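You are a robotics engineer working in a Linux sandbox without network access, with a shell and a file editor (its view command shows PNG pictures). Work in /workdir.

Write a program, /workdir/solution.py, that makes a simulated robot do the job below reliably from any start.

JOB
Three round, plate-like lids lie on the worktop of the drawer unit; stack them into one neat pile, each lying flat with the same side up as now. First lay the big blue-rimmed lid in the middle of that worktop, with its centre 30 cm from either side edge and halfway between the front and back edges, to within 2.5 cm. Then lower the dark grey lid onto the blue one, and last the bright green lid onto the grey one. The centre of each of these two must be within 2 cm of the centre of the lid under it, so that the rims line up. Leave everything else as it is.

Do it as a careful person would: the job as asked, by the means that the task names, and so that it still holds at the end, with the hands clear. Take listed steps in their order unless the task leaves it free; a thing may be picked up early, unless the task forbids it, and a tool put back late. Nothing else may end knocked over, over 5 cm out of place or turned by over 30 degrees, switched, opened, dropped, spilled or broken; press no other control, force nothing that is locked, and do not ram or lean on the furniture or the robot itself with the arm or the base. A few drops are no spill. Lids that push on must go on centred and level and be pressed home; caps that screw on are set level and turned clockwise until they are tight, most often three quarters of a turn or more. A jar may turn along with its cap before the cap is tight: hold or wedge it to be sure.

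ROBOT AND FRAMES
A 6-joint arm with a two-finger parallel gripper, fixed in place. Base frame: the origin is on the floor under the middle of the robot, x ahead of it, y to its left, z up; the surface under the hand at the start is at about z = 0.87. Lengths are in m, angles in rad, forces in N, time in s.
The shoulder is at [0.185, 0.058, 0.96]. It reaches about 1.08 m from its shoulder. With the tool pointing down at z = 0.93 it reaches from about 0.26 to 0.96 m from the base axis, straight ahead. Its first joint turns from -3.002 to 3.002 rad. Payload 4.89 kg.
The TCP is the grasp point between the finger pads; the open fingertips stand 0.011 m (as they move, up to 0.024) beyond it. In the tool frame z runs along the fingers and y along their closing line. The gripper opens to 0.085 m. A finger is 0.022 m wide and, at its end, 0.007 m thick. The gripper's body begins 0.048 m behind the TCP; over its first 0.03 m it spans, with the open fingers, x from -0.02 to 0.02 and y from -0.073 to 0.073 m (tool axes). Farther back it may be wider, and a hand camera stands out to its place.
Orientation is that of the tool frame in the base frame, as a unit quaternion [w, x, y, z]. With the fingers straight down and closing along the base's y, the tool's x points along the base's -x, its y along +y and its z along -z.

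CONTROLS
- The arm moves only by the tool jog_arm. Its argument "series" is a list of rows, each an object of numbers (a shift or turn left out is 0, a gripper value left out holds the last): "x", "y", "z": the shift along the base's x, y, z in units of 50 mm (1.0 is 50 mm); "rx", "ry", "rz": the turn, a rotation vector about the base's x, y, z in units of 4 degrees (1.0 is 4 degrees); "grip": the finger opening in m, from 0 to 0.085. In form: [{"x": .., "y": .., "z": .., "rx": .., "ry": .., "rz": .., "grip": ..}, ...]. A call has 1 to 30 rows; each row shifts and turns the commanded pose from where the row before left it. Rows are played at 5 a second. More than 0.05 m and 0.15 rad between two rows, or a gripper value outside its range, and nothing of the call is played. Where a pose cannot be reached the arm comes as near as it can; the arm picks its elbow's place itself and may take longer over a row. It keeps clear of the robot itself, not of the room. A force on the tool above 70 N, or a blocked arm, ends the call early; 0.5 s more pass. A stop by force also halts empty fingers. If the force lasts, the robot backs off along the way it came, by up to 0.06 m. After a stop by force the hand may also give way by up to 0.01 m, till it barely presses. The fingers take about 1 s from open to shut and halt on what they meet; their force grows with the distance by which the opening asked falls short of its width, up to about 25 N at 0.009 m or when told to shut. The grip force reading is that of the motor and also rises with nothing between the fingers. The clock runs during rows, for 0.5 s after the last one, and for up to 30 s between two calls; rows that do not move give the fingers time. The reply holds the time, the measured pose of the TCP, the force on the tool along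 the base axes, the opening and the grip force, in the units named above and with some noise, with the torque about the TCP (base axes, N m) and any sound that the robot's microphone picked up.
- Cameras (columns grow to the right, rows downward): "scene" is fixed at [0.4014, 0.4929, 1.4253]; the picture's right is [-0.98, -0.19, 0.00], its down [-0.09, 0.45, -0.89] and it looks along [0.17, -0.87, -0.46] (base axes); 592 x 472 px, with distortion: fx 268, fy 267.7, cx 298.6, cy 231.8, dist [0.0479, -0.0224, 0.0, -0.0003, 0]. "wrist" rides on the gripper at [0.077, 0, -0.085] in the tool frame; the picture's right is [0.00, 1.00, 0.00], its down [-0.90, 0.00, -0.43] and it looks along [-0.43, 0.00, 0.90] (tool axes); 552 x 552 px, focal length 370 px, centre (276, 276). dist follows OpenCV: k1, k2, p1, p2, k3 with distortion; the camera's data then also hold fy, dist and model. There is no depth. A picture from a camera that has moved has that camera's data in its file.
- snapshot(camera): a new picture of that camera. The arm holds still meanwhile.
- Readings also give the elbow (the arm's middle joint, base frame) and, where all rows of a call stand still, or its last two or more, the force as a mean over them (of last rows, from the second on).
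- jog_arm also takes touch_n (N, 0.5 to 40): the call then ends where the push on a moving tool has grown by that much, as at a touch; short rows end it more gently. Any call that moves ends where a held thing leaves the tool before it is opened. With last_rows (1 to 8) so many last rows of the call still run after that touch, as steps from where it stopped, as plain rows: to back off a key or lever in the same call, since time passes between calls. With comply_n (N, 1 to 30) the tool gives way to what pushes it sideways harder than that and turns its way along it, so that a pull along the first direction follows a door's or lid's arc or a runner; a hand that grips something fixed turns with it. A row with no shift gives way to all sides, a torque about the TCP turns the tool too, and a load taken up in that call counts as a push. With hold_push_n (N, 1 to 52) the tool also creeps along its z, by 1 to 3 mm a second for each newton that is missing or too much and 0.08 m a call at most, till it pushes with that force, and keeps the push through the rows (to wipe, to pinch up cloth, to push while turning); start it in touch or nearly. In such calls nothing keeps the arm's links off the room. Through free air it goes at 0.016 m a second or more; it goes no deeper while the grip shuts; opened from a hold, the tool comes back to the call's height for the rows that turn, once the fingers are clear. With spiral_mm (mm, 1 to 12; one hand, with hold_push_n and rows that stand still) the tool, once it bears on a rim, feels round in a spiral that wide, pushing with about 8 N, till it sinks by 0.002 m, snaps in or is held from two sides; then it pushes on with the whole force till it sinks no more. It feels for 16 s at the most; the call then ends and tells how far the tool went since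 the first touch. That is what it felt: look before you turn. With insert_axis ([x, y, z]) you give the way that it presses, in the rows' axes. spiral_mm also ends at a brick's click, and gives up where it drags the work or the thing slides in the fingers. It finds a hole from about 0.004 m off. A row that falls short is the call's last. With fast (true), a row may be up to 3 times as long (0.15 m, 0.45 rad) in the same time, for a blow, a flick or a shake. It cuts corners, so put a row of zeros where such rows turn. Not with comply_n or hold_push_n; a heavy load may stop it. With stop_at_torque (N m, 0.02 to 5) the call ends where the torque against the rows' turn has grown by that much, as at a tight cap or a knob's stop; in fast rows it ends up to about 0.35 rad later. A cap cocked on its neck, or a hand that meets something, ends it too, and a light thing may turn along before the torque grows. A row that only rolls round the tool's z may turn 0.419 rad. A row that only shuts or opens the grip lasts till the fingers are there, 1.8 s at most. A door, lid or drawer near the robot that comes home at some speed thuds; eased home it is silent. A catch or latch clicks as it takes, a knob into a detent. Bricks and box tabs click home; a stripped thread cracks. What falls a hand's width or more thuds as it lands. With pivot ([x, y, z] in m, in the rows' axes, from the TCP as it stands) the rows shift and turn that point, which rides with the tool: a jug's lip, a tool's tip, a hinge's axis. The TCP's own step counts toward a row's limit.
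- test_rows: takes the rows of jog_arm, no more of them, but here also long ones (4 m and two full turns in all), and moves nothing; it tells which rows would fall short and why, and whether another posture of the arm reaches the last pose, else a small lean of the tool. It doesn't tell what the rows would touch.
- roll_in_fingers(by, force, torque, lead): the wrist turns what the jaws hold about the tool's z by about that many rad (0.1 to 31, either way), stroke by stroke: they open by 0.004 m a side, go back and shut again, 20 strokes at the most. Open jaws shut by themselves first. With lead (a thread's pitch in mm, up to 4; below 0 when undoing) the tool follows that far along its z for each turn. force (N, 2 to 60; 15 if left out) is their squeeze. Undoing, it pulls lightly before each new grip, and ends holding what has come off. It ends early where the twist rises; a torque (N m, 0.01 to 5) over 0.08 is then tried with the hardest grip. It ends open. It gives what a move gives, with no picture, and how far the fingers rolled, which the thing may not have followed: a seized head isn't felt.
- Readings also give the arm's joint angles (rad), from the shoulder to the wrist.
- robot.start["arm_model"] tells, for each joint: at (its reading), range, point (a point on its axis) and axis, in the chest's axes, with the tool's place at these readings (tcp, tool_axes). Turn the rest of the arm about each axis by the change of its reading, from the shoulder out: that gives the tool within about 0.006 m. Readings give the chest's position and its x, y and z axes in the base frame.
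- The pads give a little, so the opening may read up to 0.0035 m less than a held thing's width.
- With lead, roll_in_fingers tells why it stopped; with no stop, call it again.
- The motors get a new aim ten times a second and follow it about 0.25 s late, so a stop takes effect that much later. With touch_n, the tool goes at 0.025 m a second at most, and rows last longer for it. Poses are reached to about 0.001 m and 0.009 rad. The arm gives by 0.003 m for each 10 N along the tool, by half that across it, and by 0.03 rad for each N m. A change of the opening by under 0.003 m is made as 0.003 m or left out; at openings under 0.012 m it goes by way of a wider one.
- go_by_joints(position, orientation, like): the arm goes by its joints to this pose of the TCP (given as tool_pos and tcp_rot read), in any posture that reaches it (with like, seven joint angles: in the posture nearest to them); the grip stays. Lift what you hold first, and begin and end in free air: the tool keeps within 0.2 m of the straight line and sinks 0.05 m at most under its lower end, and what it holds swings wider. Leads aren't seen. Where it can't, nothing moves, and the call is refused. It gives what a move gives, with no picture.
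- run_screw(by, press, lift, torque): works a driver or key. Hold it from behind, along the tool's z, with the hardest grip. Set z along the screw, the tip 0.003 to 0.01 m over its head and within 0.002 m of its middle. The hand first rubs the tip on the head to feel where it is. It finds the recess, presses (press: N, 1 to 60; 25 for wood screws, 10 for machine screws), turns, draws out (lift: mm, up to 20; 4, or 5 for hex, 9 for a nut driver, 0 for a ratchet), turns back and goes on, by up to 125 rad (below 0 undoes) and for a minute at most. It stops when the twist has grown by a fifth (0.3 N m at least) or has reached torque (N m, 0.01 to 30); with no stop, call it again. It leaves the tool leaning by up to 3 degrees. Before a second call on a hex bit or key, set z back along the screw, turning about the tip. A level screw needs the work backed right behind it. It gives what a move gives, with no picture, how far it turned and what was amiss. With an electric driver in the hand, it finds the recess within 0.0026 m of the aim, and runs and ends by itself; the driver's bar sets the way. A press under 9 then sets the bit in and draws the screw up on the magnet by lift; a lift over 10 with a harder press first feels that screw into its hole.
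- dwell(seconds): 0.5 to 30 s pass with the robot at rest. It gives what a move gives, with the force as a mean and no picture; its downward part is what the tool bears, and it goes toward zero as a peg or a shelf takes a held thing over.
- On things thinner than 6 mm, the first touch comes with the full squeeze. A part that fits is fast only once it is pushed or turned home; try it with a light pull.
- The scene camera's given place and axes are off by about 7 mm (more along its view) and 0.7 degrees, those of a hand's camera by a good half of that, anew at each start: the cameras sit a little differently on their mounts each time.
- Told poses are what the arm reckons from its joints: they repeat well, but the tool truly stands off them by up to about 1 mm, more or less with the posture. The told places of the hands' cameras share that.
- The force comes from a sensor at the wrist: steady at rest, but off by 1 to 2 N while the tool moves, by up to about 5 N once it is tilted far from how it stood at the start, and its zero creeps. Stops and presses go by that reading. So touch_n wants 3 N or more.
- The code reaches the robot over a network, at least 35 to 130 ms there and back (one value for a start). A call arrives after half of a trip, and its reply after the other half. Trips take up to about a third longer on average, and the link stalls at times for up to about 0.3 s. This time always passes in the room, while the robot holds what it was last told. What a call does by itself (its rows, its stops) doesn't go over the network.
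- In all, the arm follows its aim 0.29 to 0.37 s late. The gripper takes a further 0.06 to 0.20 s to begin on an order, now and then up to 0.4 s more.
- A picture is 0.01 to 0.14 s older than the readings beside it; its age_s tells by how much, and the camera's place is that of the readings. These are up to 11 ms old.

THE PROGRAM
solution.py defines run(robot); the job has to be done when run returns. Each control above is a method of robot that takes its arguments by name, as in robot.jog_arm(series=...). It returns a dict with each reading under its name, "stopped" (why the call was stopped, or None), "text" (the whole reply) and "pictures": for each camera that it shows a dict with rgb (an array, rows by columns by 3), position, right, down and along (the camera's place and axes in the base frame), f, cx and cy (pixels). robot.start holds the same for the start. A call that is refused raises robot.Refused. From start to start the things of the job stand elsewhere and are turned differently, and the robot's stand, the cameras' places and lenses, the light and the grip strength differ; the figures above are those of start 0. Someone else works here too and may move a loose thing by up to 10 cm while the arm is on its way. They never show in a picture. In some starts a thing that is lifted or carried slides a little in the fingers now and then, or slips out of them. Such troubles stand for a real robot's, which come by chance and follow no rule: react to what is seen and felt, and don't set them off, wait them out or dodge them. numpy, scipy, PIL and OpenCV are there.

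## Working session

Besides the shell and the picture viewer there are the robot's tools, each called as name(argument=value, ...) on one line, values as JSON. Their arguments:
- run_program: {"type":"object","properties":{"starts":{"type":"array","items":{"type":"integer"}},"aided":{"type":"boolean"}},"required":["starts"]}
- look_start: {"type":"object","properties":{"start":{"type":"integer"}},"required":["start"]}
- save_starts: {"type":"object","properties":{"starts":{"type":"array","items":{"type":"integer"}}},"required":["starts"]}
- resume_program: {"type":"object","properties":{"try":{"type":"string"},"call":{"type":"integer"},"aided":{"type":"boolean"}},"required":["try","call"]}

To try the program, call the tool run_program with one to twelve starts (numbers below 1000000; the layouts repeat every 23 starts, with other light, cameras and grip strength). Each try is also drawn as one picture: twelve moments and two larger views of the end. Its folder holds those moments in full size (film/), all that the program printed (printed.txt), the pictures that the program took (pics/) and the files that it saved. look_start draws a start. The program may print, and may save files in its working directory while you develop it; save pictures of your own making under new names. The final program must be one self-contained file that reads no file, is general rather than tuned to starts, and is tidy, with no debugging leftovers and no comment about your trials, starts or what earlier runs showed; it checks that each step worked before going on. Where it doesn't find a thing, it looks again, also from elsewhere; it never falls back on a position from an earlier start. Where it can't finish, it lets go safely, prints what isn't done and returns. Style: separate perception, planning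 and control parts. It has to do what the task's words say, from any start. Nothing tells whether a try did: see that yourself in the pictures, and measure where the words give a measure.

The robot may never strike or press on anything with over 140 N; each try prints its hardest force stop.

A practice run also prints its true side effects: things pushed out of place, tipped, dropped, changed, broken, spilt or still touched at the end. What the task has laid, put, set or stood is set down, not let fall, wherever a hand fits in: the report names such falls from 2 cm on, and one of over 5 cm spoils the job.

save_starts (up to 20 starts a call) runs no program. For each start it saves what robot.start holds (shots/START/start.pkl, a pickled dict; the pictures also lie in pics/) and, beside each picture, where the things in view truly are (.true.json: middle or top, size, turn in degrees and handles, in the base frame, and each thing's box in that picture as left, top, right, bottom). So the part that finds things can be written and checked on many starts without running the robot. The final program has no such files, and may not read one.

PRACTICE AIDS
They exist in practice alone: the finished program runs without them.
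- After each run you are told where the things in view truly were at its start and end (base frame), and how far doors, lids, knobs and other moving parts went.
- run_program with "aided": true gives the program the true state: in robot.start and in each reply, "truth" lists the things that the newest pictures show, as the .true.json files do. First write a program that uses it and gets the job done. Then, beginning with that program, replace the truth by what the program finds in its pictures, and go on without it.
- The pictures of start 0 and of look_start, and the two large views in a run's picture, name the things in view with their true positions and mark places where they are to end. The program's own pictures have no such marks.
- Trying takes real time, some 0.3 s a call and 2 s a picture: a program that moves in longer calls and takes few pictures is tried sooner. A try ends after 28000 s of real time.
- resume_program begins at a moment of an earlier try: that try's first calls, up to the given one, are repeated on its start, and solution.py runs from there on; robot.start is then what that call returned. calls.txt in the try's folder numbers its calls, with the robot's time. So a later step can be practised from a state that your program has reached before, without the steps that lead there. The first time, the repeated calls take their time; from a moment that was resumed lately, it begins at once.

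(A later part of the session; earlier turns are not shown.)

```bash
cd /workdir && cat dev/p2_plan.py
```

```text
# ======================================================================================
# Planning
# ======================================================================================

# The side grasp. The hand comes in from the right of straight ahead, which keeps the arm's
# wrist links above the hand and clear of the worktop.
SIDE_HEADING = np.radians(35)
RELEASE_PITCH = np.radians(40)
PICK_SIDES = (0.05, 0.0, -0.05, -0.10)      # places for the grasp, left of the front edge's middle
BITE = 0.031                # how far the fingertips reach over the lid
EDGE_ROOM = 0.012           # between the lower finger and the worktop's edge
FINGER_WIDTH = 0.022
DROOP = np.radians(2.5)     # of a held lid
KNUCKLE = (0.069, 0.065)    # the hand's lowest point when level: behind and under the TCP
RELEASE_DRAG = {"blue": 0.009, "grey": 0.004, "green": 0.004}    # by the finger as it leaves
WORK_GAP = 0.05
RELEASE_GAP = 0.04
OPEN_GAP = 0.085

AIM = {"blue": 0.010, "grey": 0.008, "green": 0.008}        # larger errors are corrected
ALLOWED = {"blue": 0.025, "grey": 0.020, "green": 0.020}    # by the job
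SUPPORT = 0.045             # the least that a sliding lid's centre stays inside an edge
MAP_CELL = 0.005


@dataclass
class Scene:
    worktop: Worktop
    z: float
    lids: dict
    clutter: np.ndarray
    pick_side: float

    def goal(self, name):
        level = LIDS.index(name)
        return self.lids[LIDS[level - 1]].centre if level else self.worktop.centre

    def error(self, name):
        return distance(self.lids[name].centre, self.goal(name))

    def lies_on_support(self, name):
        """Whether the grey or the green lid is far enough on the one before it to lie flat."""
        return self.error(name) < RADIUS[LIDS[LIDS.index(name) - 1]] - 0.02

    def later(self, name):
        return LIDS[LIDS.index(name) + 1:]

    def covers(self, name):
        """The lids that lie on this one."""
        return [other for other in self.later(name)
                if overlap(name, self.lids[name].centre, other, self.lids[other].centre)]

    def pick_place(self, name):
        return pick_place(self.worktop, name, self.pick_side)


def pick_place(worktop, name, side):
    """Where a lid overhangs the front edge far enough to be pinched."""
    inside = ((RADIUS[name] - BITE) * np.cos(SIDE_HEADING)
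              - FINGER_WIDTH / 2 * np.sin(SIDE_HEADING) - EDGE_ROOM)
    return worktop.to_base([inside - WORKTOP_HALF[0], side])


@dataclass
class Pose:
    position: np.ndarray
    rotation: np.ndarray

    def shifted(self, shift):
        return Pose(self.position + shift, self.rotation)


def tool_pose(position, heading=0.0, pitch=np.pi / 2):
    """The fingers point along the heading, down by the pitch; they close in the upright plane."""
    along = np.cos(pitch) * at_height(unit(heading), 0.0) - np.sin(pitch) * UP
    left = at_height(unit(heading + np.pi / 2), 0.0)
    return Pose(np.asarray(position, float), np.column_stack([left, np.cross(along, left), along]))


def down_pose(xy, z, heading=0.0):
    """The fingers point down and the hand's camera looks along the heading."""
    return tool_pose(at_height(xy, z), heading + np.pi / 2)


def survey_poses(worktop, z, thorough):
    """Two views that cover the worktop, one of its middle, and if asked two crosswise ones."""
    views = [((-0.24, 0.13), 0.35, 0), ((-0.24, -0.13), 0.35, 0), ((-0.02, 0.0), 0.20, 0)]
    if thorough:
        views += [((-0.02, -0.04), 0.29, 90), ((-0.02, 0.10), 0.29, -90)]
    return [down_pose(worktop.to_base(local), z + height, worktop.heading + np.radians(turn))
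            for local, height, turn in views]


def search_poses(z):
    """Views of all that the arm can reach, the ones ahead of the robot first."""
    return [down_pose(0.45 * unit(bearing), z + 0.35, bearing)
            for bearing in np.radians([0, -35, -70, 35, 70])]


def distance_to_segment(points, start, end):
    span = end - start
    share = np.clip((points - start) @ span / max(span @ span, 1e-12), 0.0, 1.0)
    return distance(points, start + share[..., None] * span)


def room_beside_laying(scene, name, other, points):
    """The room between the other lid at these points and the space that laying a lid takes."""
    start, end = scene.pick_place(name), scene.goal(name)
    behind = (RADIUS[name] + KNUCKLE[0] + 0.01) * unit(scene.worktop.heading + SIDE_HEADING)
    hand = (start - behind, end - behind)
    return np.min([distance_to_segment(points, start, end) - RADIUS[name],
                   distance_to_segment(points, *hand) - 0.022,
                   distance_to_segment(points, end, hand[1]) - 0.022], axis=0) - RADIUS[other]


class SlideMap:
    """The cheapest ways to slide a lid over the worktop; ways cost more where room is short."""

    def __init__(self, scene, name):
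        local = grid((0, 0), WORKTOP_HALF - 0.02, MAP_CELL)
        self.points = scene.worktop.to_base(local).reshape(-1, 2)
        self.start = scene.lids[name].centre
        rooms = [(WORKTOP_HALF - abs(local) - SUPPORT).min(axis=-1).ravel(),
                 (WORKTOP_HALF[0] - local[..., 0] - RADIUS[name]).ravel()]
        rooms += [distance(self.points, lid.centre) - RADIUS[name] - RADIUS[other]
                  for other, lid in scene.lids.items() if other != name]
        if len(scene.clutter):
            rooms.append(KDTree(scene.clutter).query(self.points)[0] - RADIUS[name] - 0.02)
        self.room = np.min(rooms, axis=0)
        price = 1 + sum(np.maximum(1 - room / 0.015, 0) ** 2 for room in rooms) * 4
        price += 1e4 * np.maximum(-rooms[0], 0)

        cells = np.arange(len(self.points)).reshape(local.shape[:2])
        pairs = [(cells[1:], cells[:-1]), (cells[:, 1:], cells[:, :-1]),
                 (cells[1:, 1:], cells[:-1, :-1]), (cells[1:, :-1], cells[:-1, 1:])]
        a, b = (np.concatenate([pair[end].ravel() for pair in pairs]) for end in (0, 1))
        weights = distance(self.points[a], self.points[b]) * (price[a] + price[b]) / 2
        graph = coo_matrix((weights, (a, b)), shape=(len(price), len(price))).tocsr()
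        self.cost, self.previous = dijkstra(graph, directed=False, indices=self.cell(self.start),
                                            return_predecessors=True)

    def cell(self, point):
        return int(distance(self.points, point).argmin())

    def path_to(self, goal):
        """The corners of the way, the goal last."""
        cells = [self.cell(goal)]
        while self.previous[cells[-1]] >= 0:
            cells.append(self.previous[cells[-1]])
        line = np.array([self.start, *self.points[cells[-2:0:-1]], goal], np.float32)
        return cv2.approxPolyDP(line[:, None] * 1000, 3.0, False)[1:, 0].astype(float) / 1000


def parking_place(scene, name, other):
    """A near place for the other lid, out of the way of laying this one."""
    ways = SlideMap(scene, other)
    room = np.minimum(room_beside_laying(scene, name, other, ways.points), ways.room)
    cost = ways.cost + distance(ways.points, scene.pick_place(other)) + 1e3 * np.maximum(0.012 - room, 0)
    return ways.points[cost.argmin()]


def next_action(scene, laid, aim):
    """What to do for the lowest lid that is not yet in place: (kind, lid, goal), or None."""
    for name in LIDS:
        on_support = name in laid if name == "blue" else scene.lies_on_support(name)
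        if on_support and scene.error(name) <= aim[name]:
            continue
        if on_support and (name != "blue" or scene.covers(name)):
            return "push", name, scene.goal(name)
        for other in reversed(scene.later(name)):
            if (other in scene.covers(name)
                    or room_beside_laying(scene, name, other, scene.lids[other].centre) < 0.004):
                return "slide", other, parking_place(scene, name, other)
        if on_support:
            return "slide", name, scene.goal(name)
        if not ready_to_pick(scene, name):
            return "slide", name, scene.pick_place(name)
        return "lay", name, scene.goal(name)
    return None


def ready_to_pick(scene, name):
    back, left = abs(scene.worktop.axes @ (scene.lids[name].centre - scene.pick_place(name)))
    return back < 0.005 and left < 0.02


@dataclass
class Approach:
    """The poses that bring the open fingers around an overhanging lid."""
    above: Pose
    ready: Pose
    grasp: Pose


def tcp_to_centre(name):
    return RADIUS[name] - BITE + tip_length(THICKNESS)


def plan_approach(worktop, z, name, centre):
    heading = worktop.heading + SIDE_HEADING
    grasp = tool_pose(at_height(centre - tcp_to_centre(name) * unit(heading), z + THICKNESS / 2), heading, 0.0)
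    ready = grasp.shifted(-0.055 * grasp.rotation[:, 2])
    return Approach(tool_pose(ready.position + 0.12 * UP, heading, np.pi / 4), ready, grasp)


@dataclass
class Transfer:
    """The poses that take a pinched lid from the worktop's edge to its place."""
    lifted: Pose
    raised: Pose
    carried: Pose
    touched_down: Pose
    lowered: Pose
    withdrawn: Pose


def plan_transfer(scene, name, grasp):
    heading = scene.worktop.heading + SIDE_HEADING
    radius, goal = RADIUS[name], scene.goal(name) + RELEASE_DRAG[name] * unit(heading)
    support = scene.z + LIDS.index(name) * THICKNESS
    to_far_edge = tcp_to_centre(name) + radius

    # The knuckle sets the hand's least height at each pitch, and with it that of the far edge.
    pitches = np.radians(np.arange(-2, 25, 0.25))
    heights = scene.z + 0.008 + KNUCKLE[1] * np.cos(pitches) - KNUCKLE[0] * np.sin(pitches)
    far_edge = heights - THICKNESS / 2 - to_far_edge * np.sin(pitches + DROOP)
    carry, down = (int(abs(far_edge - support - over).argmin()) for over in (0.012, -0.001))
    lay_xy = goal - (to_far_edge * np.cos(pitches[down] + DROOP) - radius) * unit(heading)
    inward = (lay_xy - grasp.position[:2]) / distance(lay_xy, grasp.position[:2])

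    # With the fingers a little open, the lid's near edge slides down the lower one.
    tip_ahead = (tip_length(RELEASE_GAP) * np.cos(RELEASE_PITCH) - RELEASE_GAP / 2 * np.sin(RELEASE_PITCH))
    lowered = tool_pose(at_height(goal - (radius + tip_ahead - 0.018) * unit(heading), support + 0.038),
                        heading, RELEASE_PITCH)
    return Transfer(
        lifted=grasp.shifted(0.015 * UP),
        raised=tool_pose(at_height(grasp.position[:2] + 0.05 * inward, heights[carry]), heading, pitches[carry]),
        carried=tool_pose(at_height(lay_xy, heights[carry]), heading, pitches[carry]),
        touched_down=tool_pose(at_height(lay_xy, heights[down]), heading, pitches[down]),
        lowered=lowered,
        withdrawn=lowered.shifted(-0.042 * at_height(unit(heading), 0.0)))


def plan_push(scene, name):
    """The poses between which two fingertips push a lid by its rim to its place."""
    centre, goal = scene.lids[name].centre, scene.goal(name)
    way = (goal - centre) / distance(goal, centre)
    behind = np.sqrt(RADIUS[name] ** 2 - (WORK_GAP / 2) ** 2) + 0.011
    jutting = max([0.0] + [(centre - scene.lids[other].centre) @ way + RADIUS[other] - RADIUS[name]
                           for other in scene.covers(name)])
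    heading = np.arctan(way[1] / way[0]) if way[0] else np.pi / 2
    z = scene.z + LIDS.index(name) * THICKNESS + 0.005 + tip_length(WORK_GAP)
    return (down_pose(centre - (behind + jutting + 0.014) * way, z, heading),
            down_pose(goal - behind * way, z, heading))
```

```bash
cd /workdir && cat dev/p3_ctrl.py
```

```text
# ======================================================================================
# Control
# ======================================================================================

TRAVEL_HEIGHT = 0.13        # of the TCP over the worktop
SLIDE_PRESS = 6.0           # N
MAX_ACTIONS = 7
MAX_CORRECTIONS = 8


class Setback(Exception):
    """An action did not go as planned; the scene has to be looked at again."""


class GiveUp(Exception):
    """The job cannot be finished."""


class Arm:
    """Straight moves in absolute poses on top of the robot's relative rows."""

    def __init__(self, robot):
        self.robot = robot
        self.reading = robot.start

    @property
    def pose(self):
        w, x, y, z = self.reading["tcp_rot"]
        return Pose(np.array(self.reading["tool_pos"], float), Rotation.from_quat([x, y, z, w]).as_matrix())

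    @property
    def gap(self):
        return self.reading["finger_gap"]

    def rows(self, poses, step, turn):
        rows, last = [], self.pose
        for pose in poses:
            shift = pose.position - last.position
            spin = Rotation.from_matrix(pose.rotation @ last.rotation.T).as_rotvec()
            count = int(np.ceil(max(np.linalg.norm(shift) / step, np.linalg.norm(spin) / turn, 1)))
            values = np.concatenate([shift / 0.05, np.degrees(spin) / 4]) / count
            rows += [dict(zip(("x", "y", "z", "rx", "ry", "rz"), values.tolist())) for _ in range(count)]
            last = pose
        return rows

    def play(self, rows, **options):
        """Returns why the rows were stopped, or None."""
        for first in range(0, len(rows), 30):
            self.reading = self.robot.jog_arm(series=rows[first:first + 30], **options)
            if self.reading["stopped"]:
                return self.reading["stopped"]
        return None

    def try_move(self, *poses, step=0.04, turn=0.12, **options):
        return self.play(self.rows(poses, step, turn), **options)

    def move(self, *poses, slack=0.008, **options):
        stopped = self.try_move(*poses, **options)
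        if stopped:
            raise Setback(stopped)
        if distance(self.pose.position, poses[-1].position) > slack:
            raise Setback("the hand fell short of its pose")

    def can_reach(self, *poses):
        return "fall short" not in self.robot.test_rows(series=self.rows(poses, 1.0, 1.0))["text"]

    def set_gap(self, gap):
        if abs(self.gap - gap) > 0.003:
            self.play([{"grip": gap}])

    def rise_to(self, z):
        if self.pose.position[2] < z - 0.005:
            self.move(Pose(at_height(self.pose.position[:2], z), self.pose.rotation))

    def travel(self, pose):
        """Goes through free air. Wide turns go by way of the plain downward pose."""
        spin = Rotation.from_matrix(pose.rotation @ self.pose.rotation.T).magnitude()
        middle = down_pose((pose.position + self.pose.position)[:2] / 2,
                           max(pose.position[2], self.pose.position[2]))
        self.move(*([middle] if spin > 2.2 else []), pose)

    def holds_lid(self):
        return abs(self.gap - THICKNESS) < 0.005

    def picture(self):
        """A picture of the hand's camera, with what is needed to mask the hand in it."""
        picture = self.robot.snapshot(camera="wrist")["pictures"]["wrist"]
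        return picture, (self.pose.position, self.pose.rotation, self.gap)


class Job:
    def __init__(self, robot):
        self.robot = robot
        self.arm = Arm(robot)
        self.z = WORKTOP_HEIGHT
        self.mount = np.zeros(6)
        self.neutral = None
        self.worktop = None
        self.pick_side = None
        self.scene = None
        self.laid = set()

    # ---------------------------------------------------------------- looking

    def views(self, shots):
        return [View(picture, self.mount, hand) for picture, hand in shots]

    def shoot_from(self, poses):
        self.clear_hand()
        self.arm.set_gap(OPEN_GAP)
        shots = []
        for pose in poses:
            if self.arm.can_reach(pose):
                self.arm.travel(pose)
                shots.append(self.arm.picture())
        return shots

    def places_to_look(self):
        """Guesses at the worktop: from the scene camera, then from a search with the hand's."""
        def guesses(views):
            lids = find_lids(views, neutral_colour(views), np.array([0.3, 0.0]), 0.9, self.z) if views else {}
            for lid in sorted(lids.values(), key=lambda lid: -lid.share):
                yield guess_worktop(views, lid.centre, self.z)

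        yield from guesses([View(self.robot.start["pictures"]["scene"])])
        yield from guesses(self.views(self.shoot_from(search_poses(self.z))))

    def locate_worktop(self):
        for guess in self.places_to_look():
            for _ in range(2):
                shots = self.shoot_from(survey_poses(guess, self.z, thorough=True)[::-1])
                if not shots:
                    break
                self.neutral = neutral_colour(self.views(shots))
                aimed_at, guess = guess, guess_worktop(self.views(shots), guess.centre, self.z)
                if distance(aimed_at.centre, guess.centre) < 0.06 and self.calibrate(shots, guess):
                    self.worktop = find_worktop(self.views(shots), guess.centre, self.z)
                if self.worktop is not None:
                    return
        raise GiveUp("the worktop with the lids was not found")

    def calibrate(self, shots, worktop):
        """Works out from the lids' outlines how the hand's camera truly sits."""
        for _ in range(2):
            views = self.views(shots)
            lids = find_lids(views, self.neutral, worktop.centre, 0.33, self.z)
            if not lids:
                return False
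            self.mount = calibrate_mount(views, self.neutral, lids)
        return True

    def survey(self):
        """Finds all three lids; looks from more sides while one is missing."""
        shots = []
        shifted = Worktop(self.worktop.to_base([-0.10, 0.0]), self.worktop.heading)
        for poses in (survey_poses(self.worktop, self.z, False), survey_poses(shifted, self.z, True)):
            shots += self.shoot_from(poses)
            views = self.views(shots)
            lids = find_lids(views, self.neutral, self.worktop.centre, 0.30, self.z) if views else {}
            if ("grey" not in lids and len(lids) == 2 and lids["green"].foot > self.z + 1.5 * THICKNESS):
                lids["grey"] = find_covered_grey(views, self.neutral, lids["blue"], lids["green"])
            if len(lids) == len(LIDS):
                clutter = find_clutter(views, self.neutral, self.worktop, lids, self.z)
                self.scene = Scene(self.worktop, self.z, lids, clutter, self.pick_side)
                return
        self.scene = None
        missing = " and the ".join(name for name in LIDS if name not in lids)
        raise GiveUp(f"the {missing} lid cannot be seen on the worktop")

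    def confirm(self, name):
        """Looks at a lid from close by and goes on only if it still lies where it did."""
        lid = self.scene.lids[name]
        self.arm.travel(down_pose(lid.centre, self.z + TRAVEL_HEIGHT + 0.02, self.worktop.heading))
        seen = fit_lid(name, self.views([self.arm.picture()]), self.neutral, lid.centre, lid.foot)
        if seen.share < PARTIAL_SHARE or distance(seen.centre, lid.centre) > 0.015:
            raise Setback(f"the {name} lid is not where it was")
        self.scene.lids[name] = seen
        return seen

    # ---------------------------------------------------------------- acting

    def clear_hand(self):
        self.arm.rise_to(self.z + TRAVEL_HEIGHT)

    def slide(self, name, goal):
        """Presses two fingertips on the lid's middle and draws it over the worktop."""
        arm, heading, tip = self.arm, self.worktop.heading, tip_length(WORK_GAP)
        lid = self.confirm(name)
        arm.set_gap(WORK_GAP)
        arm.move(down_pose(lid.centre, lid.foot + THICKNESS + tip + 0.015, heading), step=0.025)
        if not arm.try_move(down_pose(lid.centre, self.z + tip + 0.004, heading), step=0.002, touch_n=4):
            raise Setback(f"the fingers did not meet the {name} lid")
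        touch = arm.pose.position
        foot = touch[2] - tip - THICKNESS
        if not self.laid and abs(foot - self.z) < 0.005:
            self.z = foot

        view, = self.views([arm.picture()])
        if shortfall_of_lid(name, view, self.neutral, lid.centre, foot + THICKNESS) > 0.012:
            raise Setback(f"the {name} lid is not centred under the fingers")
        path = SlideMap(self.scene, name).path_to(goal)
        arm.play([{}] * 3, hold_push_n=SLIDE_PRESS)
        z = arm.pose.position[2]
        arm.move(*(down_pose(corner, z, heading) for corner in path),
                 step=0.01 if foot < self.z + 0.004 else 0.004, slack=0.04, hold_push_n=SLIDE_PRESS)

    def push(self, name):
        """Pushes a lid of the pile by its rim, with whatever lies on it."""
        arm = self.arm
        start, end = plan_push(self.scene, name)
        arm.set_gap(WORK_GAP)
        arm.travel(start.shifted(0.10 * UP))
        arm.move(start.shifted(0.04 * UP))
        arm.move(start, step=0.005, touch_n=4)
        arm.move(end, step=0.003, touch_n=8)
        arm.move(end.shifted(0.012 * (start.position - end.position) / distance(start.position, end.position)),
                 step=0.006)

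    def lay(self, name):
        """Pinches the overhanging lid, carries it low to its place and sets it down."""
        arm = self.arm
        self.confirm(name)
        if not ready_to_pick(self.scene, name):
            raise Setback(f"the {name} lid does not overhang as it should")
        approach = plan_approach(self.worktop, self.z, name, self.scene.lids[name].centre)
        plan = plan_transfer(self.scene, name, approach.grasp)
        arm.set_gap(WORK_GAP)
        arm.travel(approach.above)
        try:
            arm.move(approach.ready, step=0.02)
            self.pinch(name, approach.grasp)
        except Setback:
            self.let_go_at_edge(approach)
            raise
        try:
            self.carry(name, plan.lifted, plan.raised, step=0.008, turn=0.03)
            self.carry(name, plan.carried, step=0.016, turn=0.04)
            self.carry(name, plan.touched_down, step=0.004, turn=0.02)
        except Setback:
            if arm.holds_lid():
                arm.try_move(plan.raised, plan.lifted, approach.grasp, step=0.008, turn=0.03)
                self.let_go_at_edge(approach)
            else:
                arm.try_move(arm.pose.shifted(-0.03 * arm.pose.rotation[:, 2]), step=0.01)
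            raise
        arm.play([{"grip": gap} for gap in (0.018, 0.025, 0.032, RELEASE_GAP, RELEASE_GAP)])
        try:
            arm.move(plan.lowered, step=0.005, turn=0.06)
        finally:
            arm.try_move(plan.withdrawn, step=0.003)
        self.laid.add(name)

    def pinch(self, name, grasp):
        self.arm.move(grasp, step=0.005, touch_n=5)
        self.arm.set_gap(0.0)
        if not self.arm.holds_lid():
            raise Setback(f"the fingers missed the {name} lid")

    def carry(self, name, *poses, **pace):
        self.arm.move(*poses, **pace)
        self.arm.picture(); print('  held', name, self.arm.reading['t'], [(t['centre'],t['tilt']) for t in self.arm.reading.get('truth',[]) if t['name']=='container lid'])
        if not self.arm.holds_lid():
            raise Setback(f"the {name} lid slipped out of the fingers")

    def let_go_at_edge(self, approach):
        self.arm.set_gap(WORK_GAP)
        self.arm.try_move(approach.ready, step=0.01)
        self.arm.try_move(approach.above, step=0.02)

    # ---------------------------------------------------------------- the job

    def choose_pick_side(self):
        """The first place on the front edge that the level hand reaches with room to spare."""
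        for side in PICK_SIDES:
            plans = [plan_approach(self.worktop, self.z, name, pick_place(self.worktop, name, side + 0.025))
                     for name in LIDS]
            if all(self.arm.can_reach(plan.above, plan.ready, plan.grasp, plan.grasp.shifted(0.07 * UP))
                   for plan in plans):
                return side
        raise GiveUp("the hand cannot reach the worktop's front edge from the side")

    def work(self):
        self.locate_worktop()
        self.pick_side = self.choose_pick_side()
        corrections = 0
        for _ in range(MAX_ACTIONS):
            try:
                self.survey()
                action = next_action(self.scene, self.laid, AIM if corrections < MAX_CORRECTIONS else ALLOWED)
                if action is None:
                    return
                kind, name, goal = action
                print(f"{kind}: {name} lid")
                if kind == "push":
                    corrections += 1
                    self.push(name)
                elif kind == "slide":
                    self.slide(name, goal)
                else:
                    self.lay(name)
            except Setback as setback:
                print(f"setback: {setback}")
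        self.survey()
        if next_action(self.scene, self.laid, ALLOWED) is not None:
            raise GiveUp("too many setbacks")

    def report(self):
        for name in LIDS:
            if self.scene is None:
                print(f"the {name} lid is not known to be in place")
            else:
                error = self.scene.error(name)
                verdict = "in place" if error <= ALLOWED[name] else "NOT in place"
                print(f"the {name} lid is {verdict}, {1000 * error:.0f} mm from its aim")


def run(robot):
    job = Job(robot)
    try:
        job.work()
    except (GiveUp, Setback, robot.Refused) as reason:
        print(f"not done: {reason}")
    try:
        job.clear_hand()
    except (Setback, robot.Refused) as reason:
        print(f"the hand is not clear: {reason}")
    job.report()
```

```bash
cd /workdir; cat dev/dbg.py dev/verbose.py; cat dev/off.py; cat dev/t3.py; ls dev runs | head -100
```

```text
# ---- debugging wrapper
np.set_printoptions(precision=3,suppress=True,linewidth=200)
def _truth(r):
    L=[t for t in r.get('truth',[]) if t['name']=='container lid']
    return ' '.join(f"{t['centre']}t{t.get('tilt')}" for t in L)
_play=Arm.play
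def _p(self,rows,**o):
    s=_play(self,rows,**o); r=self.reading
    if VERBOSE or (s and 'touch_n' not in o): print('   .',r['t'],self.pose.position,r['finger_gap'],r['ft_force'],(s or '')[:120],_truth(r))
    return s
Arm.play=_p
_survey=Job.survey
def _s(self):
    _survey(self)
    print('  survey t',self.arm.reading['t'],'z %.4f'%self.z,*[f"{n}{l.centre}L{(l.foot-self.z)/THICKNESS:.0f}s{l.share:.2f}" for n,l in self.scene.lids.items()],'clutter',len(self.scene.clutter),self.scene.clutter.mean(axis=0) if len(self.scene.clutter) else '', _truth(self.arm.reading))
Job.survey=_s
_lw=Job.locate_worktop
def _l(self):
    _lw(self); print('  worktop',self.worktop.centre,round(self.worktop.heading,4),'mount',self.mount,'t',self.arm.reading['t'])
Job.locate_worktop=_l
_fl=fit_lid
_cf=Job.confirm
def _c(self,name):
    s=_cf(self,name); print('  confirm',s.centre,round(s.share,2)); return s
Job.confirm=_c
VERBOSE=False
_cp=Job.choose_pick_side
def _cps(self):
    s=_cp(self); print('  pick side',s); return s
Job.choose_pick_side=_cps
VERBOSE=True
_run=run
def run(robot):
    import sys,io
    out=sys.stdout; f=open('log.txt','w'); sys.stdout=f
    try: _run(robot)
    finally:
        sys.stdout=out; f.close()
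        L=[l.strip() for l in open('log.txt') if not l.startswith(' ')]
        print(' | '.join(l.replace(' lid','').replace(' from its aim','').replace('the ','').replace(' is in place,','')[:90] for l in L))
import json,glob,re,sys,numpy as np
from PIL import Image
src=''.join(open(f'/workdir/dev/{p}.py').read() for p in ('p0_head','p1_perc','p2_plan','p3_ctrl'))
exec(compile(src,'sol','exec'))
np.set_printoptions(precision=4,suppress=True,linewidth=200)
_s=json.load(open('/workdir/start0/pics/000_wrist.json'))
_R0=Rotation.from_quat([0.0,1.0,-0.001,0.0]).as_matrix(); _p0=np.array([0.3394,-0.2856,1.129])
_C0=np.column_stack([_s[k] for k in ('right','down','along')]); _TC=_R0.T@_C0; _tc=_R0.T@(np.array(_s['position'])-_p0)
def shot(run,n,gap=0.085):
    j=json.load(open(f'/workdir/runs/{run}/pics/{n:03d}_wrist.json'))
    j['rgb']=np.array(Image.open(f'/workdir/runs/{run}/pics/{n:03d}_wrist.png').convert('RGB'))
    C=np.column_stack([j[k] for k in ('right','down','along')]); R=C@_TC.T
    return j,(np.array(j['position'])-R@_tc,R,gap)
def numbers(run): return sorted(int(f.split('/')[-1].split('_')[0]) for f in glob.glob(f'/workdir/runs/{run}/pics/*_wrist.png'))
def setup(run):
    class R: start=None
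    job=Job(R); ns=[n for n in numbers(run) if n>0][:5]
    shots=[shot(run,n) for n in ns]
    job.neutral=neutral_colour(job.views(shots))
    c=np.mean([h[0][:2] for _,h in shots[:3]],axis=0)
    g=guess_worktop(job.views(shots),c,job.z); job.calibrate(shots,g); job.worktop=find_worktop(job.views(shots),g.centre,job.z)
    return job
exec(open('/workdir/dev/off.py').read())
import time,os
ims=[]
for run in sys.argv[1:]:
    job=setup(run)
    H=[l.split(' ',5) for l in open(f'/workdir/runs/{run}/log.txt') if l.startswith('  held')]
    ns=[n for n in numbers(run) if json.load(open(f'/workdir/runs/{run}/pics/{n:03d}_wrist.json'))['position'][2]<0.97]
    for h,n in zip(H,ns):
        name=h[3]; T=eval(h[5][:h[5].rindex(']')+1]); s=shot(run,n,0.0125); tcp,tool,_=s[1]; v=job.views([s])[0]
        c,t=max(T,key=lambda c:c[1]+c[0][2]); loc=(np.array(c)-tcp)@tool
        t0=time.time(); m=measure_hold(name,v,job.neutral,tcp,tool,Hold(tcp_to_centre(name),0,DROOP)); dt=time.time()-t0
        print(run[-3:],n,name,'true ahead %.0f aside %.0f droop %.1f'%(1000*(np.hypot(loc[1],loc[2])-tcp_to_centre(name)),1000*loc[0],np.degrees(np.arctan2(-loc[1],loc[2]))),'| est %.0f %.0f %.1f'%(1000*(m.ahead-tcp_to_centre(name)),1000*m.aside,np.degrees(m.droop)),'%.1fs'%dt)
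        lk=likeness(name,cv2.GaussianBlur(v.rgb,(0,0),1.5),job.neutral); im=np.repeat((lk*200).astype(np.uint8)[...,None],3,2).copy()
        rims = np.array([(x, y, z) for x, z in RADIUS[name] * unit(RIM_ANGLES[::2]) for y in (-THICKNESS / 2, THICKNESS / 2)])
        px=v.to_pixels(tcp+(rims+[m.aside,0,m.ahead])@(tool@Rotation.from_rotvec([m.droop,0,0]).as_matrix()).T)
        cv2.polylines(im,[cv2.convexHull(np.round(px).astype(np.int32))],True,(255,0,0),1)
        ims.append(im[:,150:380])
ims=ims[:12]; ims+=[ims[0]*0]*(12-len(ims))
Image.fromarray(np.vstack([np.hstack(ims[:6]),np.hstack(ims[6:])])).save('/tmp/m.png')
dev:
base.py
build.sh
dbg.py
e1.py
e2.py
e3.py
e4.py
e5.py
e6.py
e7.py
kin.py
lays.py
mont.py
off.py
p0_head.py
p1_perc.py
p2_plan.py
p3_ctrl.py
t1.py
t2.py
t3.py
t_perc.py
t_reach.py
t_scene.py
verbose.py

runs:
003_start14
004_start5
005_start5
006_start3
007_start5
008_start0
008_start10
008_start12
008_start14
008_start16
008_start21
008_start3
008_start30
008_start45
008_start55
008_start6
008_start66
009_start10
009_start14
009_start3
009_start55
009_start66
010_start5
011_start5
012_start5
013_start5
014_start0
014_start1
014_start10
014_start12
014_start2
014_start21
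014_start3
014_start4
014_start6
014_start7
014_start8
014_start9
015_start1
016_start1
017_start12
017_start21
```

```bash
cd /workdir && python3 dev/t3.py 017_start21 017_start12; cat runs/017_start21/log.txt | cut -c1-260 | tail -60
```

```text
t21 88 blue true ahead -0 aside -3 droop 1.9 | est 1 -1 0.5 0.2s
t21 90 blue true ahead -0 aside -4 droop 1.8 | est 1 -1 0.5 0.2s
t21 92 blue true ahead -1 aside -3 droop 1.9 | est 4 -5 0.0 0.2s
t21 143 grey true ahead 1 aside -4 droop 2.3 | est 20 -4 -1.5 0.2s
t21 145 grey true ahead 16 aside -4 droop 3.6 | est 19 -1 2.0 0.2s
t21 147 grey true ahead 17 aside -5 droop 2.3 | est 29 -2 -1.0 0.2s
t12 88 blue true ahead -3 aside -2 droop 2.1 | est 11 -5 -3.0 0.2s
t12 90 blue true ahead -12 aside -1 droop 7.6 | est -12 2 6.0 0.2s
t12 92 blue true ahead -13 aside -0 droop 5.2 | est -12 2 3.5 0.2s
t12 164 grey true ahead -5 aside -3 droop 4.4 | est 16 -6 -2.5 0.2s
t12 166 grey true ahead -8 aside -4 droop 8.2 | est 9 0 -2.5 0.2s
t12 168 grey true ahead -7 aside -3 droop 3.8 | est 13 -4 -3.5 0.2s
   . 158.8 [ 0.29  -0.428  0.998] 0.0504 [-0.4, 0.2, -0.8]  [0.551, -0.379, 0.876]t0 [0.295, -0.432, 0.876]t0 [0.7, -0.147, 0.876]t0
   . 160.2 [ 0.29  -0.428  0.999] 0.0851 [-0.5, 0.0, -0.8]  [0.551, -0.379, 0.876]t0 [0.295, -0.432, 0.876]t0 [0.7, -0.147, 0.876]t0
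   . 162.6 [ 0.308 -0.248  1.22 ] 0.0851 [0.0, 0.0, -0.3]  [0.551, -0.379, 0.876]t0 [0.295, -0.432, 0.876]t0 [0.7, -0.147, 0.876]t0
   . 165.2 [ 0.309 -0.509  1.221] 0.0851 [-0.6, 0.9, -0.2]  [0.551, -0.379, 0.876]t0 [0.295, -0.432, 0.876]t0 [0.7, -0.147, 0.876]t0
   . 167.7 [ 0.529 -0.377  1.07 ] 0.0851 [-0.7, -0.3, 0.3]  [0.551, -0.379, 0.876]t0 [0.295, -0.432, 0.876]t0 [0.7, -0.147, 0.876]t0
  survey t 167.7 z 0.8707 blue[ 0.551 -0.377]L0s1.00 grey[ 0.293 -0.431]L0s0.98 green[ 0.702 -0.142]L0s0.87 clutter 82 [ 0.809 -0.618] [0.551, -0.379, 0.876]t0 [0.295, -0.432, 0.876]t0 [0.7, -0.147, 0.876]t0
lay: grey lid
   . 170.5 [ 0.293 -0.432  1.021] 0.0851 [-0.3, -0.2, -0.5]  [0.551, -0.379, 0.876]t0 [0.295, -0.432, 0.876]t0 [0.7, -0.147, 0.876]t0
  confirm [ 0.292 -0.431] 0.91
   . 172.1 [ 0.293 -0.432  1.021] 0.0504 [0.2, 0.1, -0.5]  [0.551, -0.379, 0.876]t0 [0.295, -0.432, 0.876]t0 [0.7, -0.147, 0.876]t0
   . 175.1 [ 0.176 -0.514  0.997] 0.0504 [0.7, 2.0, 0.2]  [0.551, -0.379, 0.876]t0 [0.295, -0.432, 0.876]t0 [0.7, -0.147, 0.876]t0
   . 177.2 [ 0.176 -0.513  0.878] 0.0504 [0.2, 3.5, 0.7]  [0.551, -0.379, 0.876]t0 [0.295, -0.432, 0.876]t0 [0.7, -0.147, 0.876]t0
   . 180.2 [ 0.221 -0.48   0.877] 0.0504 [-0.6, 3.4, 0.2]  [0.551, -0.379, 0.876]t0 [0.295, -0.432, 0.876]t0 [0.7, -0.147, 0.876]t0
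   . 181.9 [ 0.221 -0.48   0.877] 0.0123 [-0.6, 3.5, 2.4]  [0.551, -0.379, 0.876]t0 [0.295, -0.432, 0.877]t0 [0.7, -0.147, 0.876]t0
   . 184.9 [ 0.269 -0.471  0.934] 0.0123 [-0.2, 3.1, -0.6]  [0.551, -0.379, 0.876]t0 [0.342, -0.424, 0.919]t10 [0.7, -0.147, 0.876]t0
  held grey 184.9 [([0.551, -0.379, 0.876], 0), ([0.342, -0.424, 0.919], 10), ([0.7, -0.147, 0.876], 0)]
   . 188.5 [ 0.486 -0.423  0.934] 0.0129 [0.1, 3.5, 0.1]  [0.551, -0.379, 0.876]t0 [0.571, -0.367, 0.914]t12 [0.7, -0.147, 0.876]t0
  held grey 188.5 [([0.551, -0.379, 0.876], 0), ([0.571, -0.367, 0.914], 12), ([0.7, -0.147, 0.876], 0)]
   . 190.0 [ 0.487 -0.422  0.931] 0.0129 [-0.9, 2.8, 2.5]  [0.551, -0.379, 0.876]t0 [0.573, -0.367, 0.91]t12 [0.7, -0.147, 0.876]t0
  held grey 190.0 [([0.551, -0.379, 0.876], 0), ([0.573, -0.367, 0.91], 12), ([0.7, -0.147, 0.876], 0)]
   . 192.8 [ 0.488 -0.422  0.931] 0.0403 [0.0, 2.9, 0.7]  [0.551, -0.379, 0.876]t0 [0.571, -0.368, 0.903]t8 [0.7, -0.147, 0.876]t0
   . 195.4 [ 0.488 -0.421  0.921] 0.0403 [0.2, 1.9, 0.9]  [0.551, -0.379, 0.876]t0 [0.57, -0.369, 0.895]t3 [0.7, -0.147, 0.876]t0
   . 198.9 [ 0.455 -0.446  0.922] 0.0403 [1.0, 2.7, 0.7]  [0.551, -0.379, 0.876]t0 [0.569, -0.37, 0.889]t0 [0.7, -0.147, 0.876]t0
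   . 200.1 [ 0.455 -0.446  1.   ] 0.0403 [0.3, 2.1, 0.2]  [0.551, -0.379, 0.876]t0 [0.569, -0.37, 0.889]t0 [0.7, -0.147, 0.876]t0
   . 201.8 [ 0.455 -0.446  1.   ] 0.0851 [0.3, 2.2, -0.1]  [0.551, -0.379, 0.876]t0 [0.569, -0.37, 0.889]t0 [0.7, -0.147, 0.876]t0
   . 204.9 [ 0.308 -0.248  1.221] 0.0851 [-0.4, -0.4, -0.4]  [0.551, -0.379, 0.876]t0 [0.569, -0.37, 0.889]t0 [0.7, -0.147, 0.876]t0
   . 207.2 [ 0.31  -0.508  1.22 ] 0.0851 [-0.6, -0.2, -0.3]  [0.551, -0.379, 0.876]t0 [0.569, -0.37, 0.889]t0 [0.7, -0.147, 0.876]t0
   . 209.7 [ 0.529 -0.378  1.071] 0.0851 [-0.8, -0.4, 0.2]  [0.551, -0.379, 0.876]t0 [0.569, -0.37, 0.889]t0 [0.7, -0.147, 0.876]t0
  survey t 209.7 z 0.8707 blue[ 0.551 -0.377]L0s0.82 grey[ 0.567 -0.368]L1s0.97 green[ 0.702 -0.143]L0s0.88 clutter 81 [ 0.809 -0.618] [0.551, -0.379, 0.876]t0 [0.569, -0.37, 0.889]t0 [0.7, -0.147, 0.876]t0
push: grey lid
   . 211.8 [ 0.529 -0.378  1.071] 0.0504 [-1.2, -0.4, 0.2]  [0.551, -0.379, 0.876]t0 [0.569, -0.37, 0.889]t0 [0.7, -0.147, 0.876]t0
   . 213.6 [ 0.668 -0.309  1.008] 0.0504 [-0.3, 0.1, 0.0]  [0.551, -0.379, 0.876]t0 [0.569, -0.37, 0.889]t0 [0.7, -0.147, 0.876]t0
   . 214.8 [ 0.668 -0.309  0.949] 0.0504 [-0.7, -0.5, 0.4]  [0.551, -0.379, 0.876]t0 [0.569, -0.37, 0.889]t0 [0.7, -0.147, 0.876]t0
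   . 217.6 [ 0.668 -0.309  0.908] 0.0504 [0.0, -0.1, 0.6]  [0.551, -0.379, 0.876]t0 [0.569, -0.37, 0.889]t0 [0.7, -0.147, 0.876]t0
   . 220.6 [ 0.64  -0.324  0.909] 0.0504 [0.3, 0.0, 0.0]  [0.551, -0.379, 0.876]t0 [0.552, -0.375, 0.889]t0 [0.7, -0.147, 0.876]t0
   . 221.8 [ 0.65  -0.319  0.909] 0.0504 [-0.6, -0.4, 0.1]  [0.551, -0.379, 0.876]t0 [0.552, -0.375, 0.889]t0 [0.7, -0.147, 0.876]t0
   . 223.1 [ 0.651 -0.319  1.   ] 0.0504 [-0.2, -0.4, 0.4]  [0.551, -0.379, 0.876]t0 [0.552, -0.375, 0.889]t0 [0.7, -0.147, 0.876]t0
   . 224.7 [ 0.651 -0.319  1.   ] 0.0851 [0.0, -0.3, 0.1]  [0.551, -0.379, 0.876]t0 [0.552, -0.375, 0.889]t0 [0.7, -0.147, 0.876]t0
   . 227.7 [ 0.308 -0.249  1.22 ] 0.0851 [-0.2, -0.7, 0.2]  [0.551, -0.379, 0.876]t0 [0.552, -0.375, 0.889]t0 [0.7, -0.147, 0.876]t0
   . 230.0 [ 0.309 -0.508  1.221] 0.0851 [-0.4, 0.7, -0.2]  [0.551, -0.379, 0.876]t0 [0.552, -0.375, 0.889]t0 [0.7, -0.147, 0.876]t0
   . 232.5 [ 0.529 -0.378  1.072] 0.0851 [-0.6, -0.4, 0.0]  [0.551, -0.379, 0.876]t0 [0.552, -0.375, 0.889]t0 [0.7, -0.147, 0.876]t0
  survey t 232.5 z 0.8707 blue[ 0.551 -0.377]L0s1.00 grey[ 0.549 -0.373]L1s0.95 green[ 0.701 -0.143]L0s0.93 clutter 82 [ 0.809 -0.618] [0.551, -0.379, 0.876]t0 [0.552, -0.375, 0.889]t0 [0.7, -0.147, 0.876]t0
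slide: green lid
   . 235.5 [ 0.701 -0.143  1.02 ] 0.0851 [-0.3, -0.8, -0.2]  [0.551, -0.379, 0.876]t0 [0.552, -0.375, 0.889]t0 [0.7, -0.147, 0.876]t0
  confirm [ 0.697 -0.145] 1.0
   . 237.2 [ 0.701 -0.143  1.02 ] 0.0504 [-0.2, -0.8, -0.2]  [0.551, -0.379, 0.876]t0 [0.552, -0.375, 0.889]t0 [0.7, -0.147, 0.876]t0
   . 238.9 [ 0.697 -0.145  0.918] 0.0504 [-0.5, -0.2, 0.1]  [0.551, -0.379, 0.876]t0 [0.552, -0.375, 0.889]t0 [0.7, -0.147, 0.876]t0
   . 241.6 [ 0.697 -0.145  0.903] 0.0504 [-0.6, -0.2, 0.9] stopped in row 11: the force on the tool changed by as much as was asked; the commanded pose now lies on the row's line, [0.551, -0.379, 0.876]t0 [0.552, -0.375, 0.889]t0 [0.7, -0.147, 0.876]t0
   . 243.1 [ 0.697 -0.145  0.903] 0.0504 [-2.3, 0.3, 6.4]  [0.551, -0.379, 0.876]t0 [0.552, -0.375, 0.889]t0 [0.7, -0.147, 0.876]t0
   . 258.6 [ 0.289 -0.428  0.904] 0.0504 [2.0, -0.4, 7.8]  [0.551, -0.379, 0.876]t0 [0.552, -0.375, 0.889]t0 [0.292, -0.428, 0.876]t0
   . 259.9 [ 0.289 -0.427  0.998] 0.0504 [-0.1, 0.1, -0.4]  [0.551, -0.379, 0.876]t0 [0.552, -0.375, 0.889]t0 [0.292, -0.428, 0.876]t0
   . 261.5 [ 0.289 -0.427  0.998] 0.0851 [-0.1, -0.2, -0.2]  [0.551, -0.379, 0.876]t0 [0.552, -0.375, 0.889]t0 [0.292, -0.428, 0.876]t0
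   . 263.9 [ 0.309 -0.248  1.221] 0.0851 [-0.8, -0.1, 0.2]  [0.551, -0.379, 0.876]t0 [0.552, -0.375, 0.889]t0 [0.292, -0.428, 0.876]t0
   . 266.2 [ 0.309 -0.508  1.22 ] 0.0851 [-0.3, 0.3, -0.5]  [0.551, -0.379, 0.876]t0 [0.552, -0.375, 0.889]t0 [0.292, -0.428, 0.876]t0
   . 268.8 [ 0.53  -0.378  1.071] 0.0851 [-0.5, 0.2, -0.4]  [0.551, -0.379, 0.876]t0 [0.552, -0.375, 0.889]t0 [0.292, -0.428, 0.876]t0
  survey t 268.8 z 0.8707 blue[ 0.551 -0.377]L0s1.00 grey[ 0.55  -0.374]L1s0.96 green[ 0.29  -0.426]L0s1.00 clutter 81 [ 0.809 -0.618] [0.551, -0.379, 0.876]t0 [0.552, -0.375, 0.889]t0 [0.292, -0.428, 0.876]t0
not done: too many setbacks
the blue lid is in place, 2 mm from its aim
the grey lid is in place, 4 mm from its aim
the green lid is NOT in place, 265 mm from its aim
```

```bash
cd /workdir && cat dev/mont.py; python3 dev/mont.py 3 1500 runs/017_start21/pics/088_wrist.png runs/017_start21/pics/143_wrist.png runs/017_start21/pics/145_wrist.png runs/017_start12/pics/090_wrist.png runs/017_start12/pics/164_wrist.png runs/017_start12/pics/166_wrist.png
```

```text
import sys,cv2,numpy as np,glob
fs=sys.argv[3:]; n=int(sys.argv[1]); w=int(sys.argv[2])
ims=[]
for f in fs:
    im=cv2.imread(f); s=w/max(im.shape[:2]); im=cv2.resize(im,None,fx=s,fy=s,interpolation=cv2.INTER_AREA)
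    c=np.zeros((w,w,3),np.uint8); c[:im.shape[0],:im.shape[1]]=im[:w,:w]
    p=f.split('/'); cv2.putText(c,(p[-3][-12:]+' ' if len(p)>2 else '')+p[-1][:-4],(3,15),0,0.5,(0,0,255),1); ims.append(c)
while len(ims)%n: ims.append(ims[0]*0)
cv2.imwrite('/tmp/m.png',np.vstack([np.hstack(ims[i:i+n]) for i in range(0,len(ims),n)]))
```

View /tmp/m.png

```text
read_image /tmp/m.png failed: ret.returncode=1, ret.stderr=b'convert: the picture is 4500x3000 pixels; each side may be at most 4096\n'
```

```bash
cd /workdir && python3 dev/mont.py 3 480 runs/017_start21/pics/088_wrist.png runs/017_start21/pics/143_wrist.png runs/017_start21/pics/145_wrist.png runs/017_start12/pics/090_wrist.png runs/017_start12/pics/164_wrist.png runs/017_start12/pics/166_wrist.png
```

```text
(no output)
```

View /tmp/m.png

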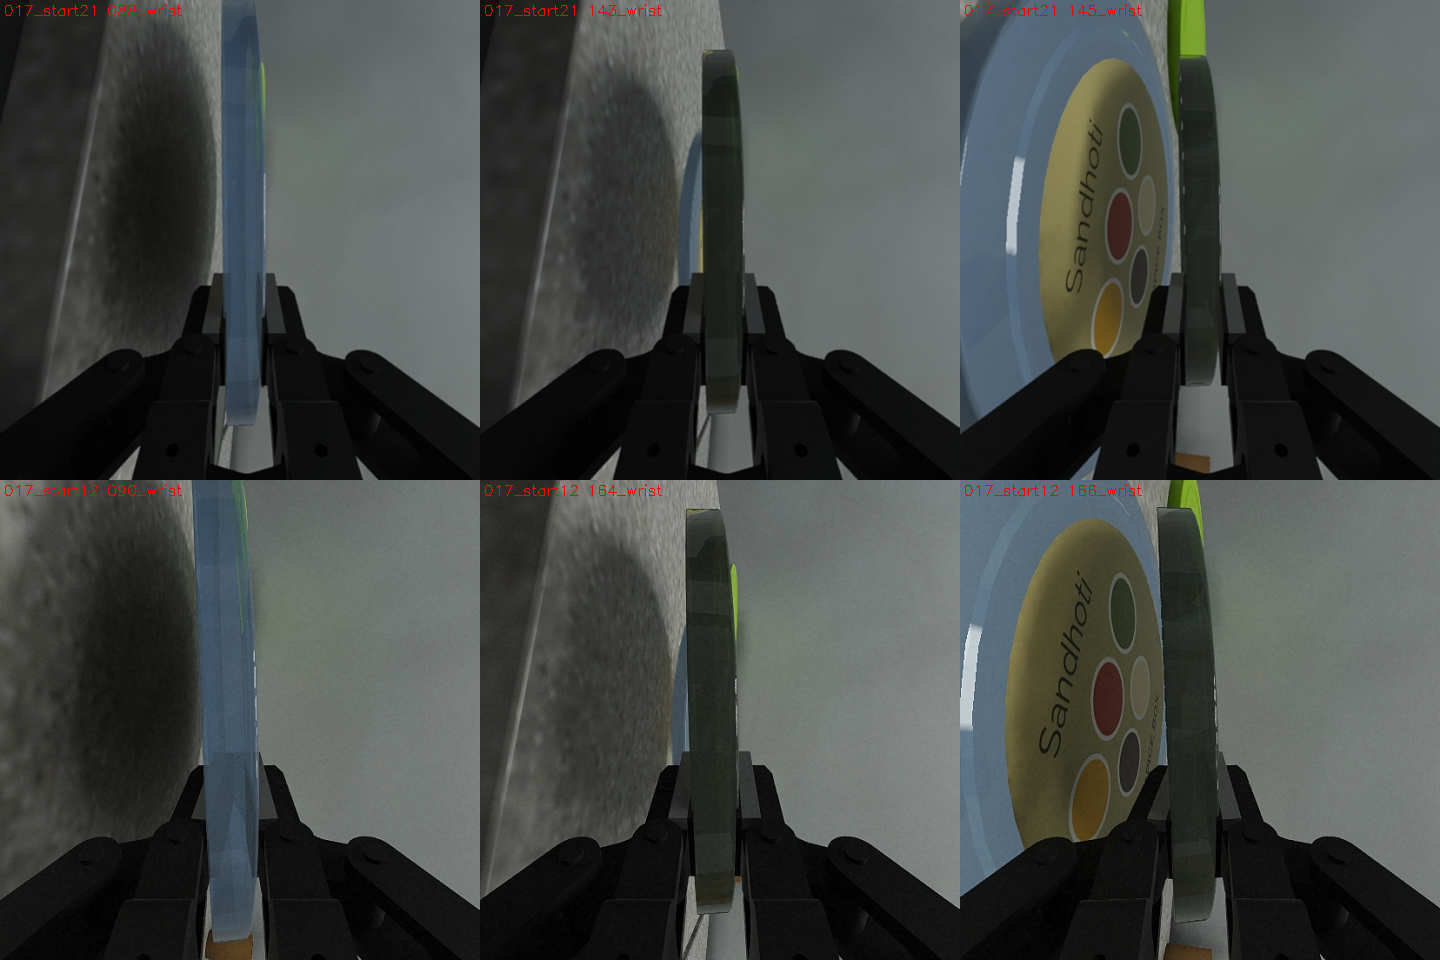

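```bash
cd /workdir && cat > /tmp/a.py <<'E'
exec(open('/workdir/dev/off.py').read())
ims=[]
for run,n in (('017_start21',143),('017_start21',145),('017_start12',164),('017_start12',166),('017_start21',88),('017_start12',90)):
    im=np.array(Image.open(f'runs/{run}/pics/{n:03d}_wrist.png').convert('RGB'))
    c=im[380:530,226:326].astype(np.float32)
    c=(255*(c/255)**0.5).astype(np.uint8)
    ims.append(cv2.resize(c,None,fx=2.5,fy=2.5,interpolation=cv2.INTER_CUBIC))
    col=im[:,268:284].mean(axis=1)
    print(run,n,[tuple(col[r].round().astype(int).tolist()) for r in range(80,520,30)])
Image.fromarray(np.hstack(ims)).save('/tmp/m.png')
E
python3 /tmp/a.py
```

```text
017_start21 143 [(40, 44, 41), (23, 28, 23), (35, 40, 36), (27, 31, 26), (30, 35, 30), (28, 33, 28), (27, 33, 27), (29, 34, 29), (27, 33, 27), (26, 32, 27), (27, 31, 26), (33, 38, 34), (27, 30, 24), (58, 63, 60), (82, 86, 84)]
017_start21 145 [(43, 51, 44), (35, 42, 35), (28, 34, 27), (34, 42, 38), (31, 37, 30), (34, 39, 32), (36, 42, 36), (33, 38, 32), (32, 37, 31), (32, 38, 32), (34, 38, 31), (33, 36, 28), (56, 56, 50), (103, 109, 107), (96, 101, 99)]
017_start12 164 [(34, 38, 29), (35, 39, 30), (43, 49, 40), (43, 49, 40), (38, 45, 37), (39, 45, 37), (37, 42, 34), (37, 42, 34), (34, 40, 33), (34, 40, 31), (34, 40, 32), (42, 48, 41), (42, 48, 42), (41, 41, 30), (94, 98, 94)]
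017_start12 166 [(61, 68, 58), (38, 45, 37), (41, 47, 39), (44, 50, 43), (34, 40, 32), (39, 44, 38), (40, 46, 39), (37, 43, 36), (32, 37, 30), (32, 38, 31), (35, 40, 33), (33, 40, 32), (38, 41, 33), (39, 41, 31), (69, 74, 70)]
017_start21 88 [(59, 78, 94), (61, 79, 95), (59, 78, 97), (59, 78, 97), (57, 77, 96), (57, 77, 96), (57, 77, 96), (58, 78, 97), (57, 76, 95), (56, 76, 95), (54, 73, 91), (58, 76, 93), (51, 66, 80), (53, 64, 76), (80, 84, 82)]
017_start12 90 [(69, 93, 93), (73, 95, 99), (70, 92, 99), (71, 90, 100), (69, 87, 103), (69, 87, 102), (70, 89, 104), (68, 86, 103), (60, 77, 90), (58, 74, 88), (61, 78, 93), (65, 84, 100), (67, 85, 101), (61, 78, 93), (66, 80, 91)]
```

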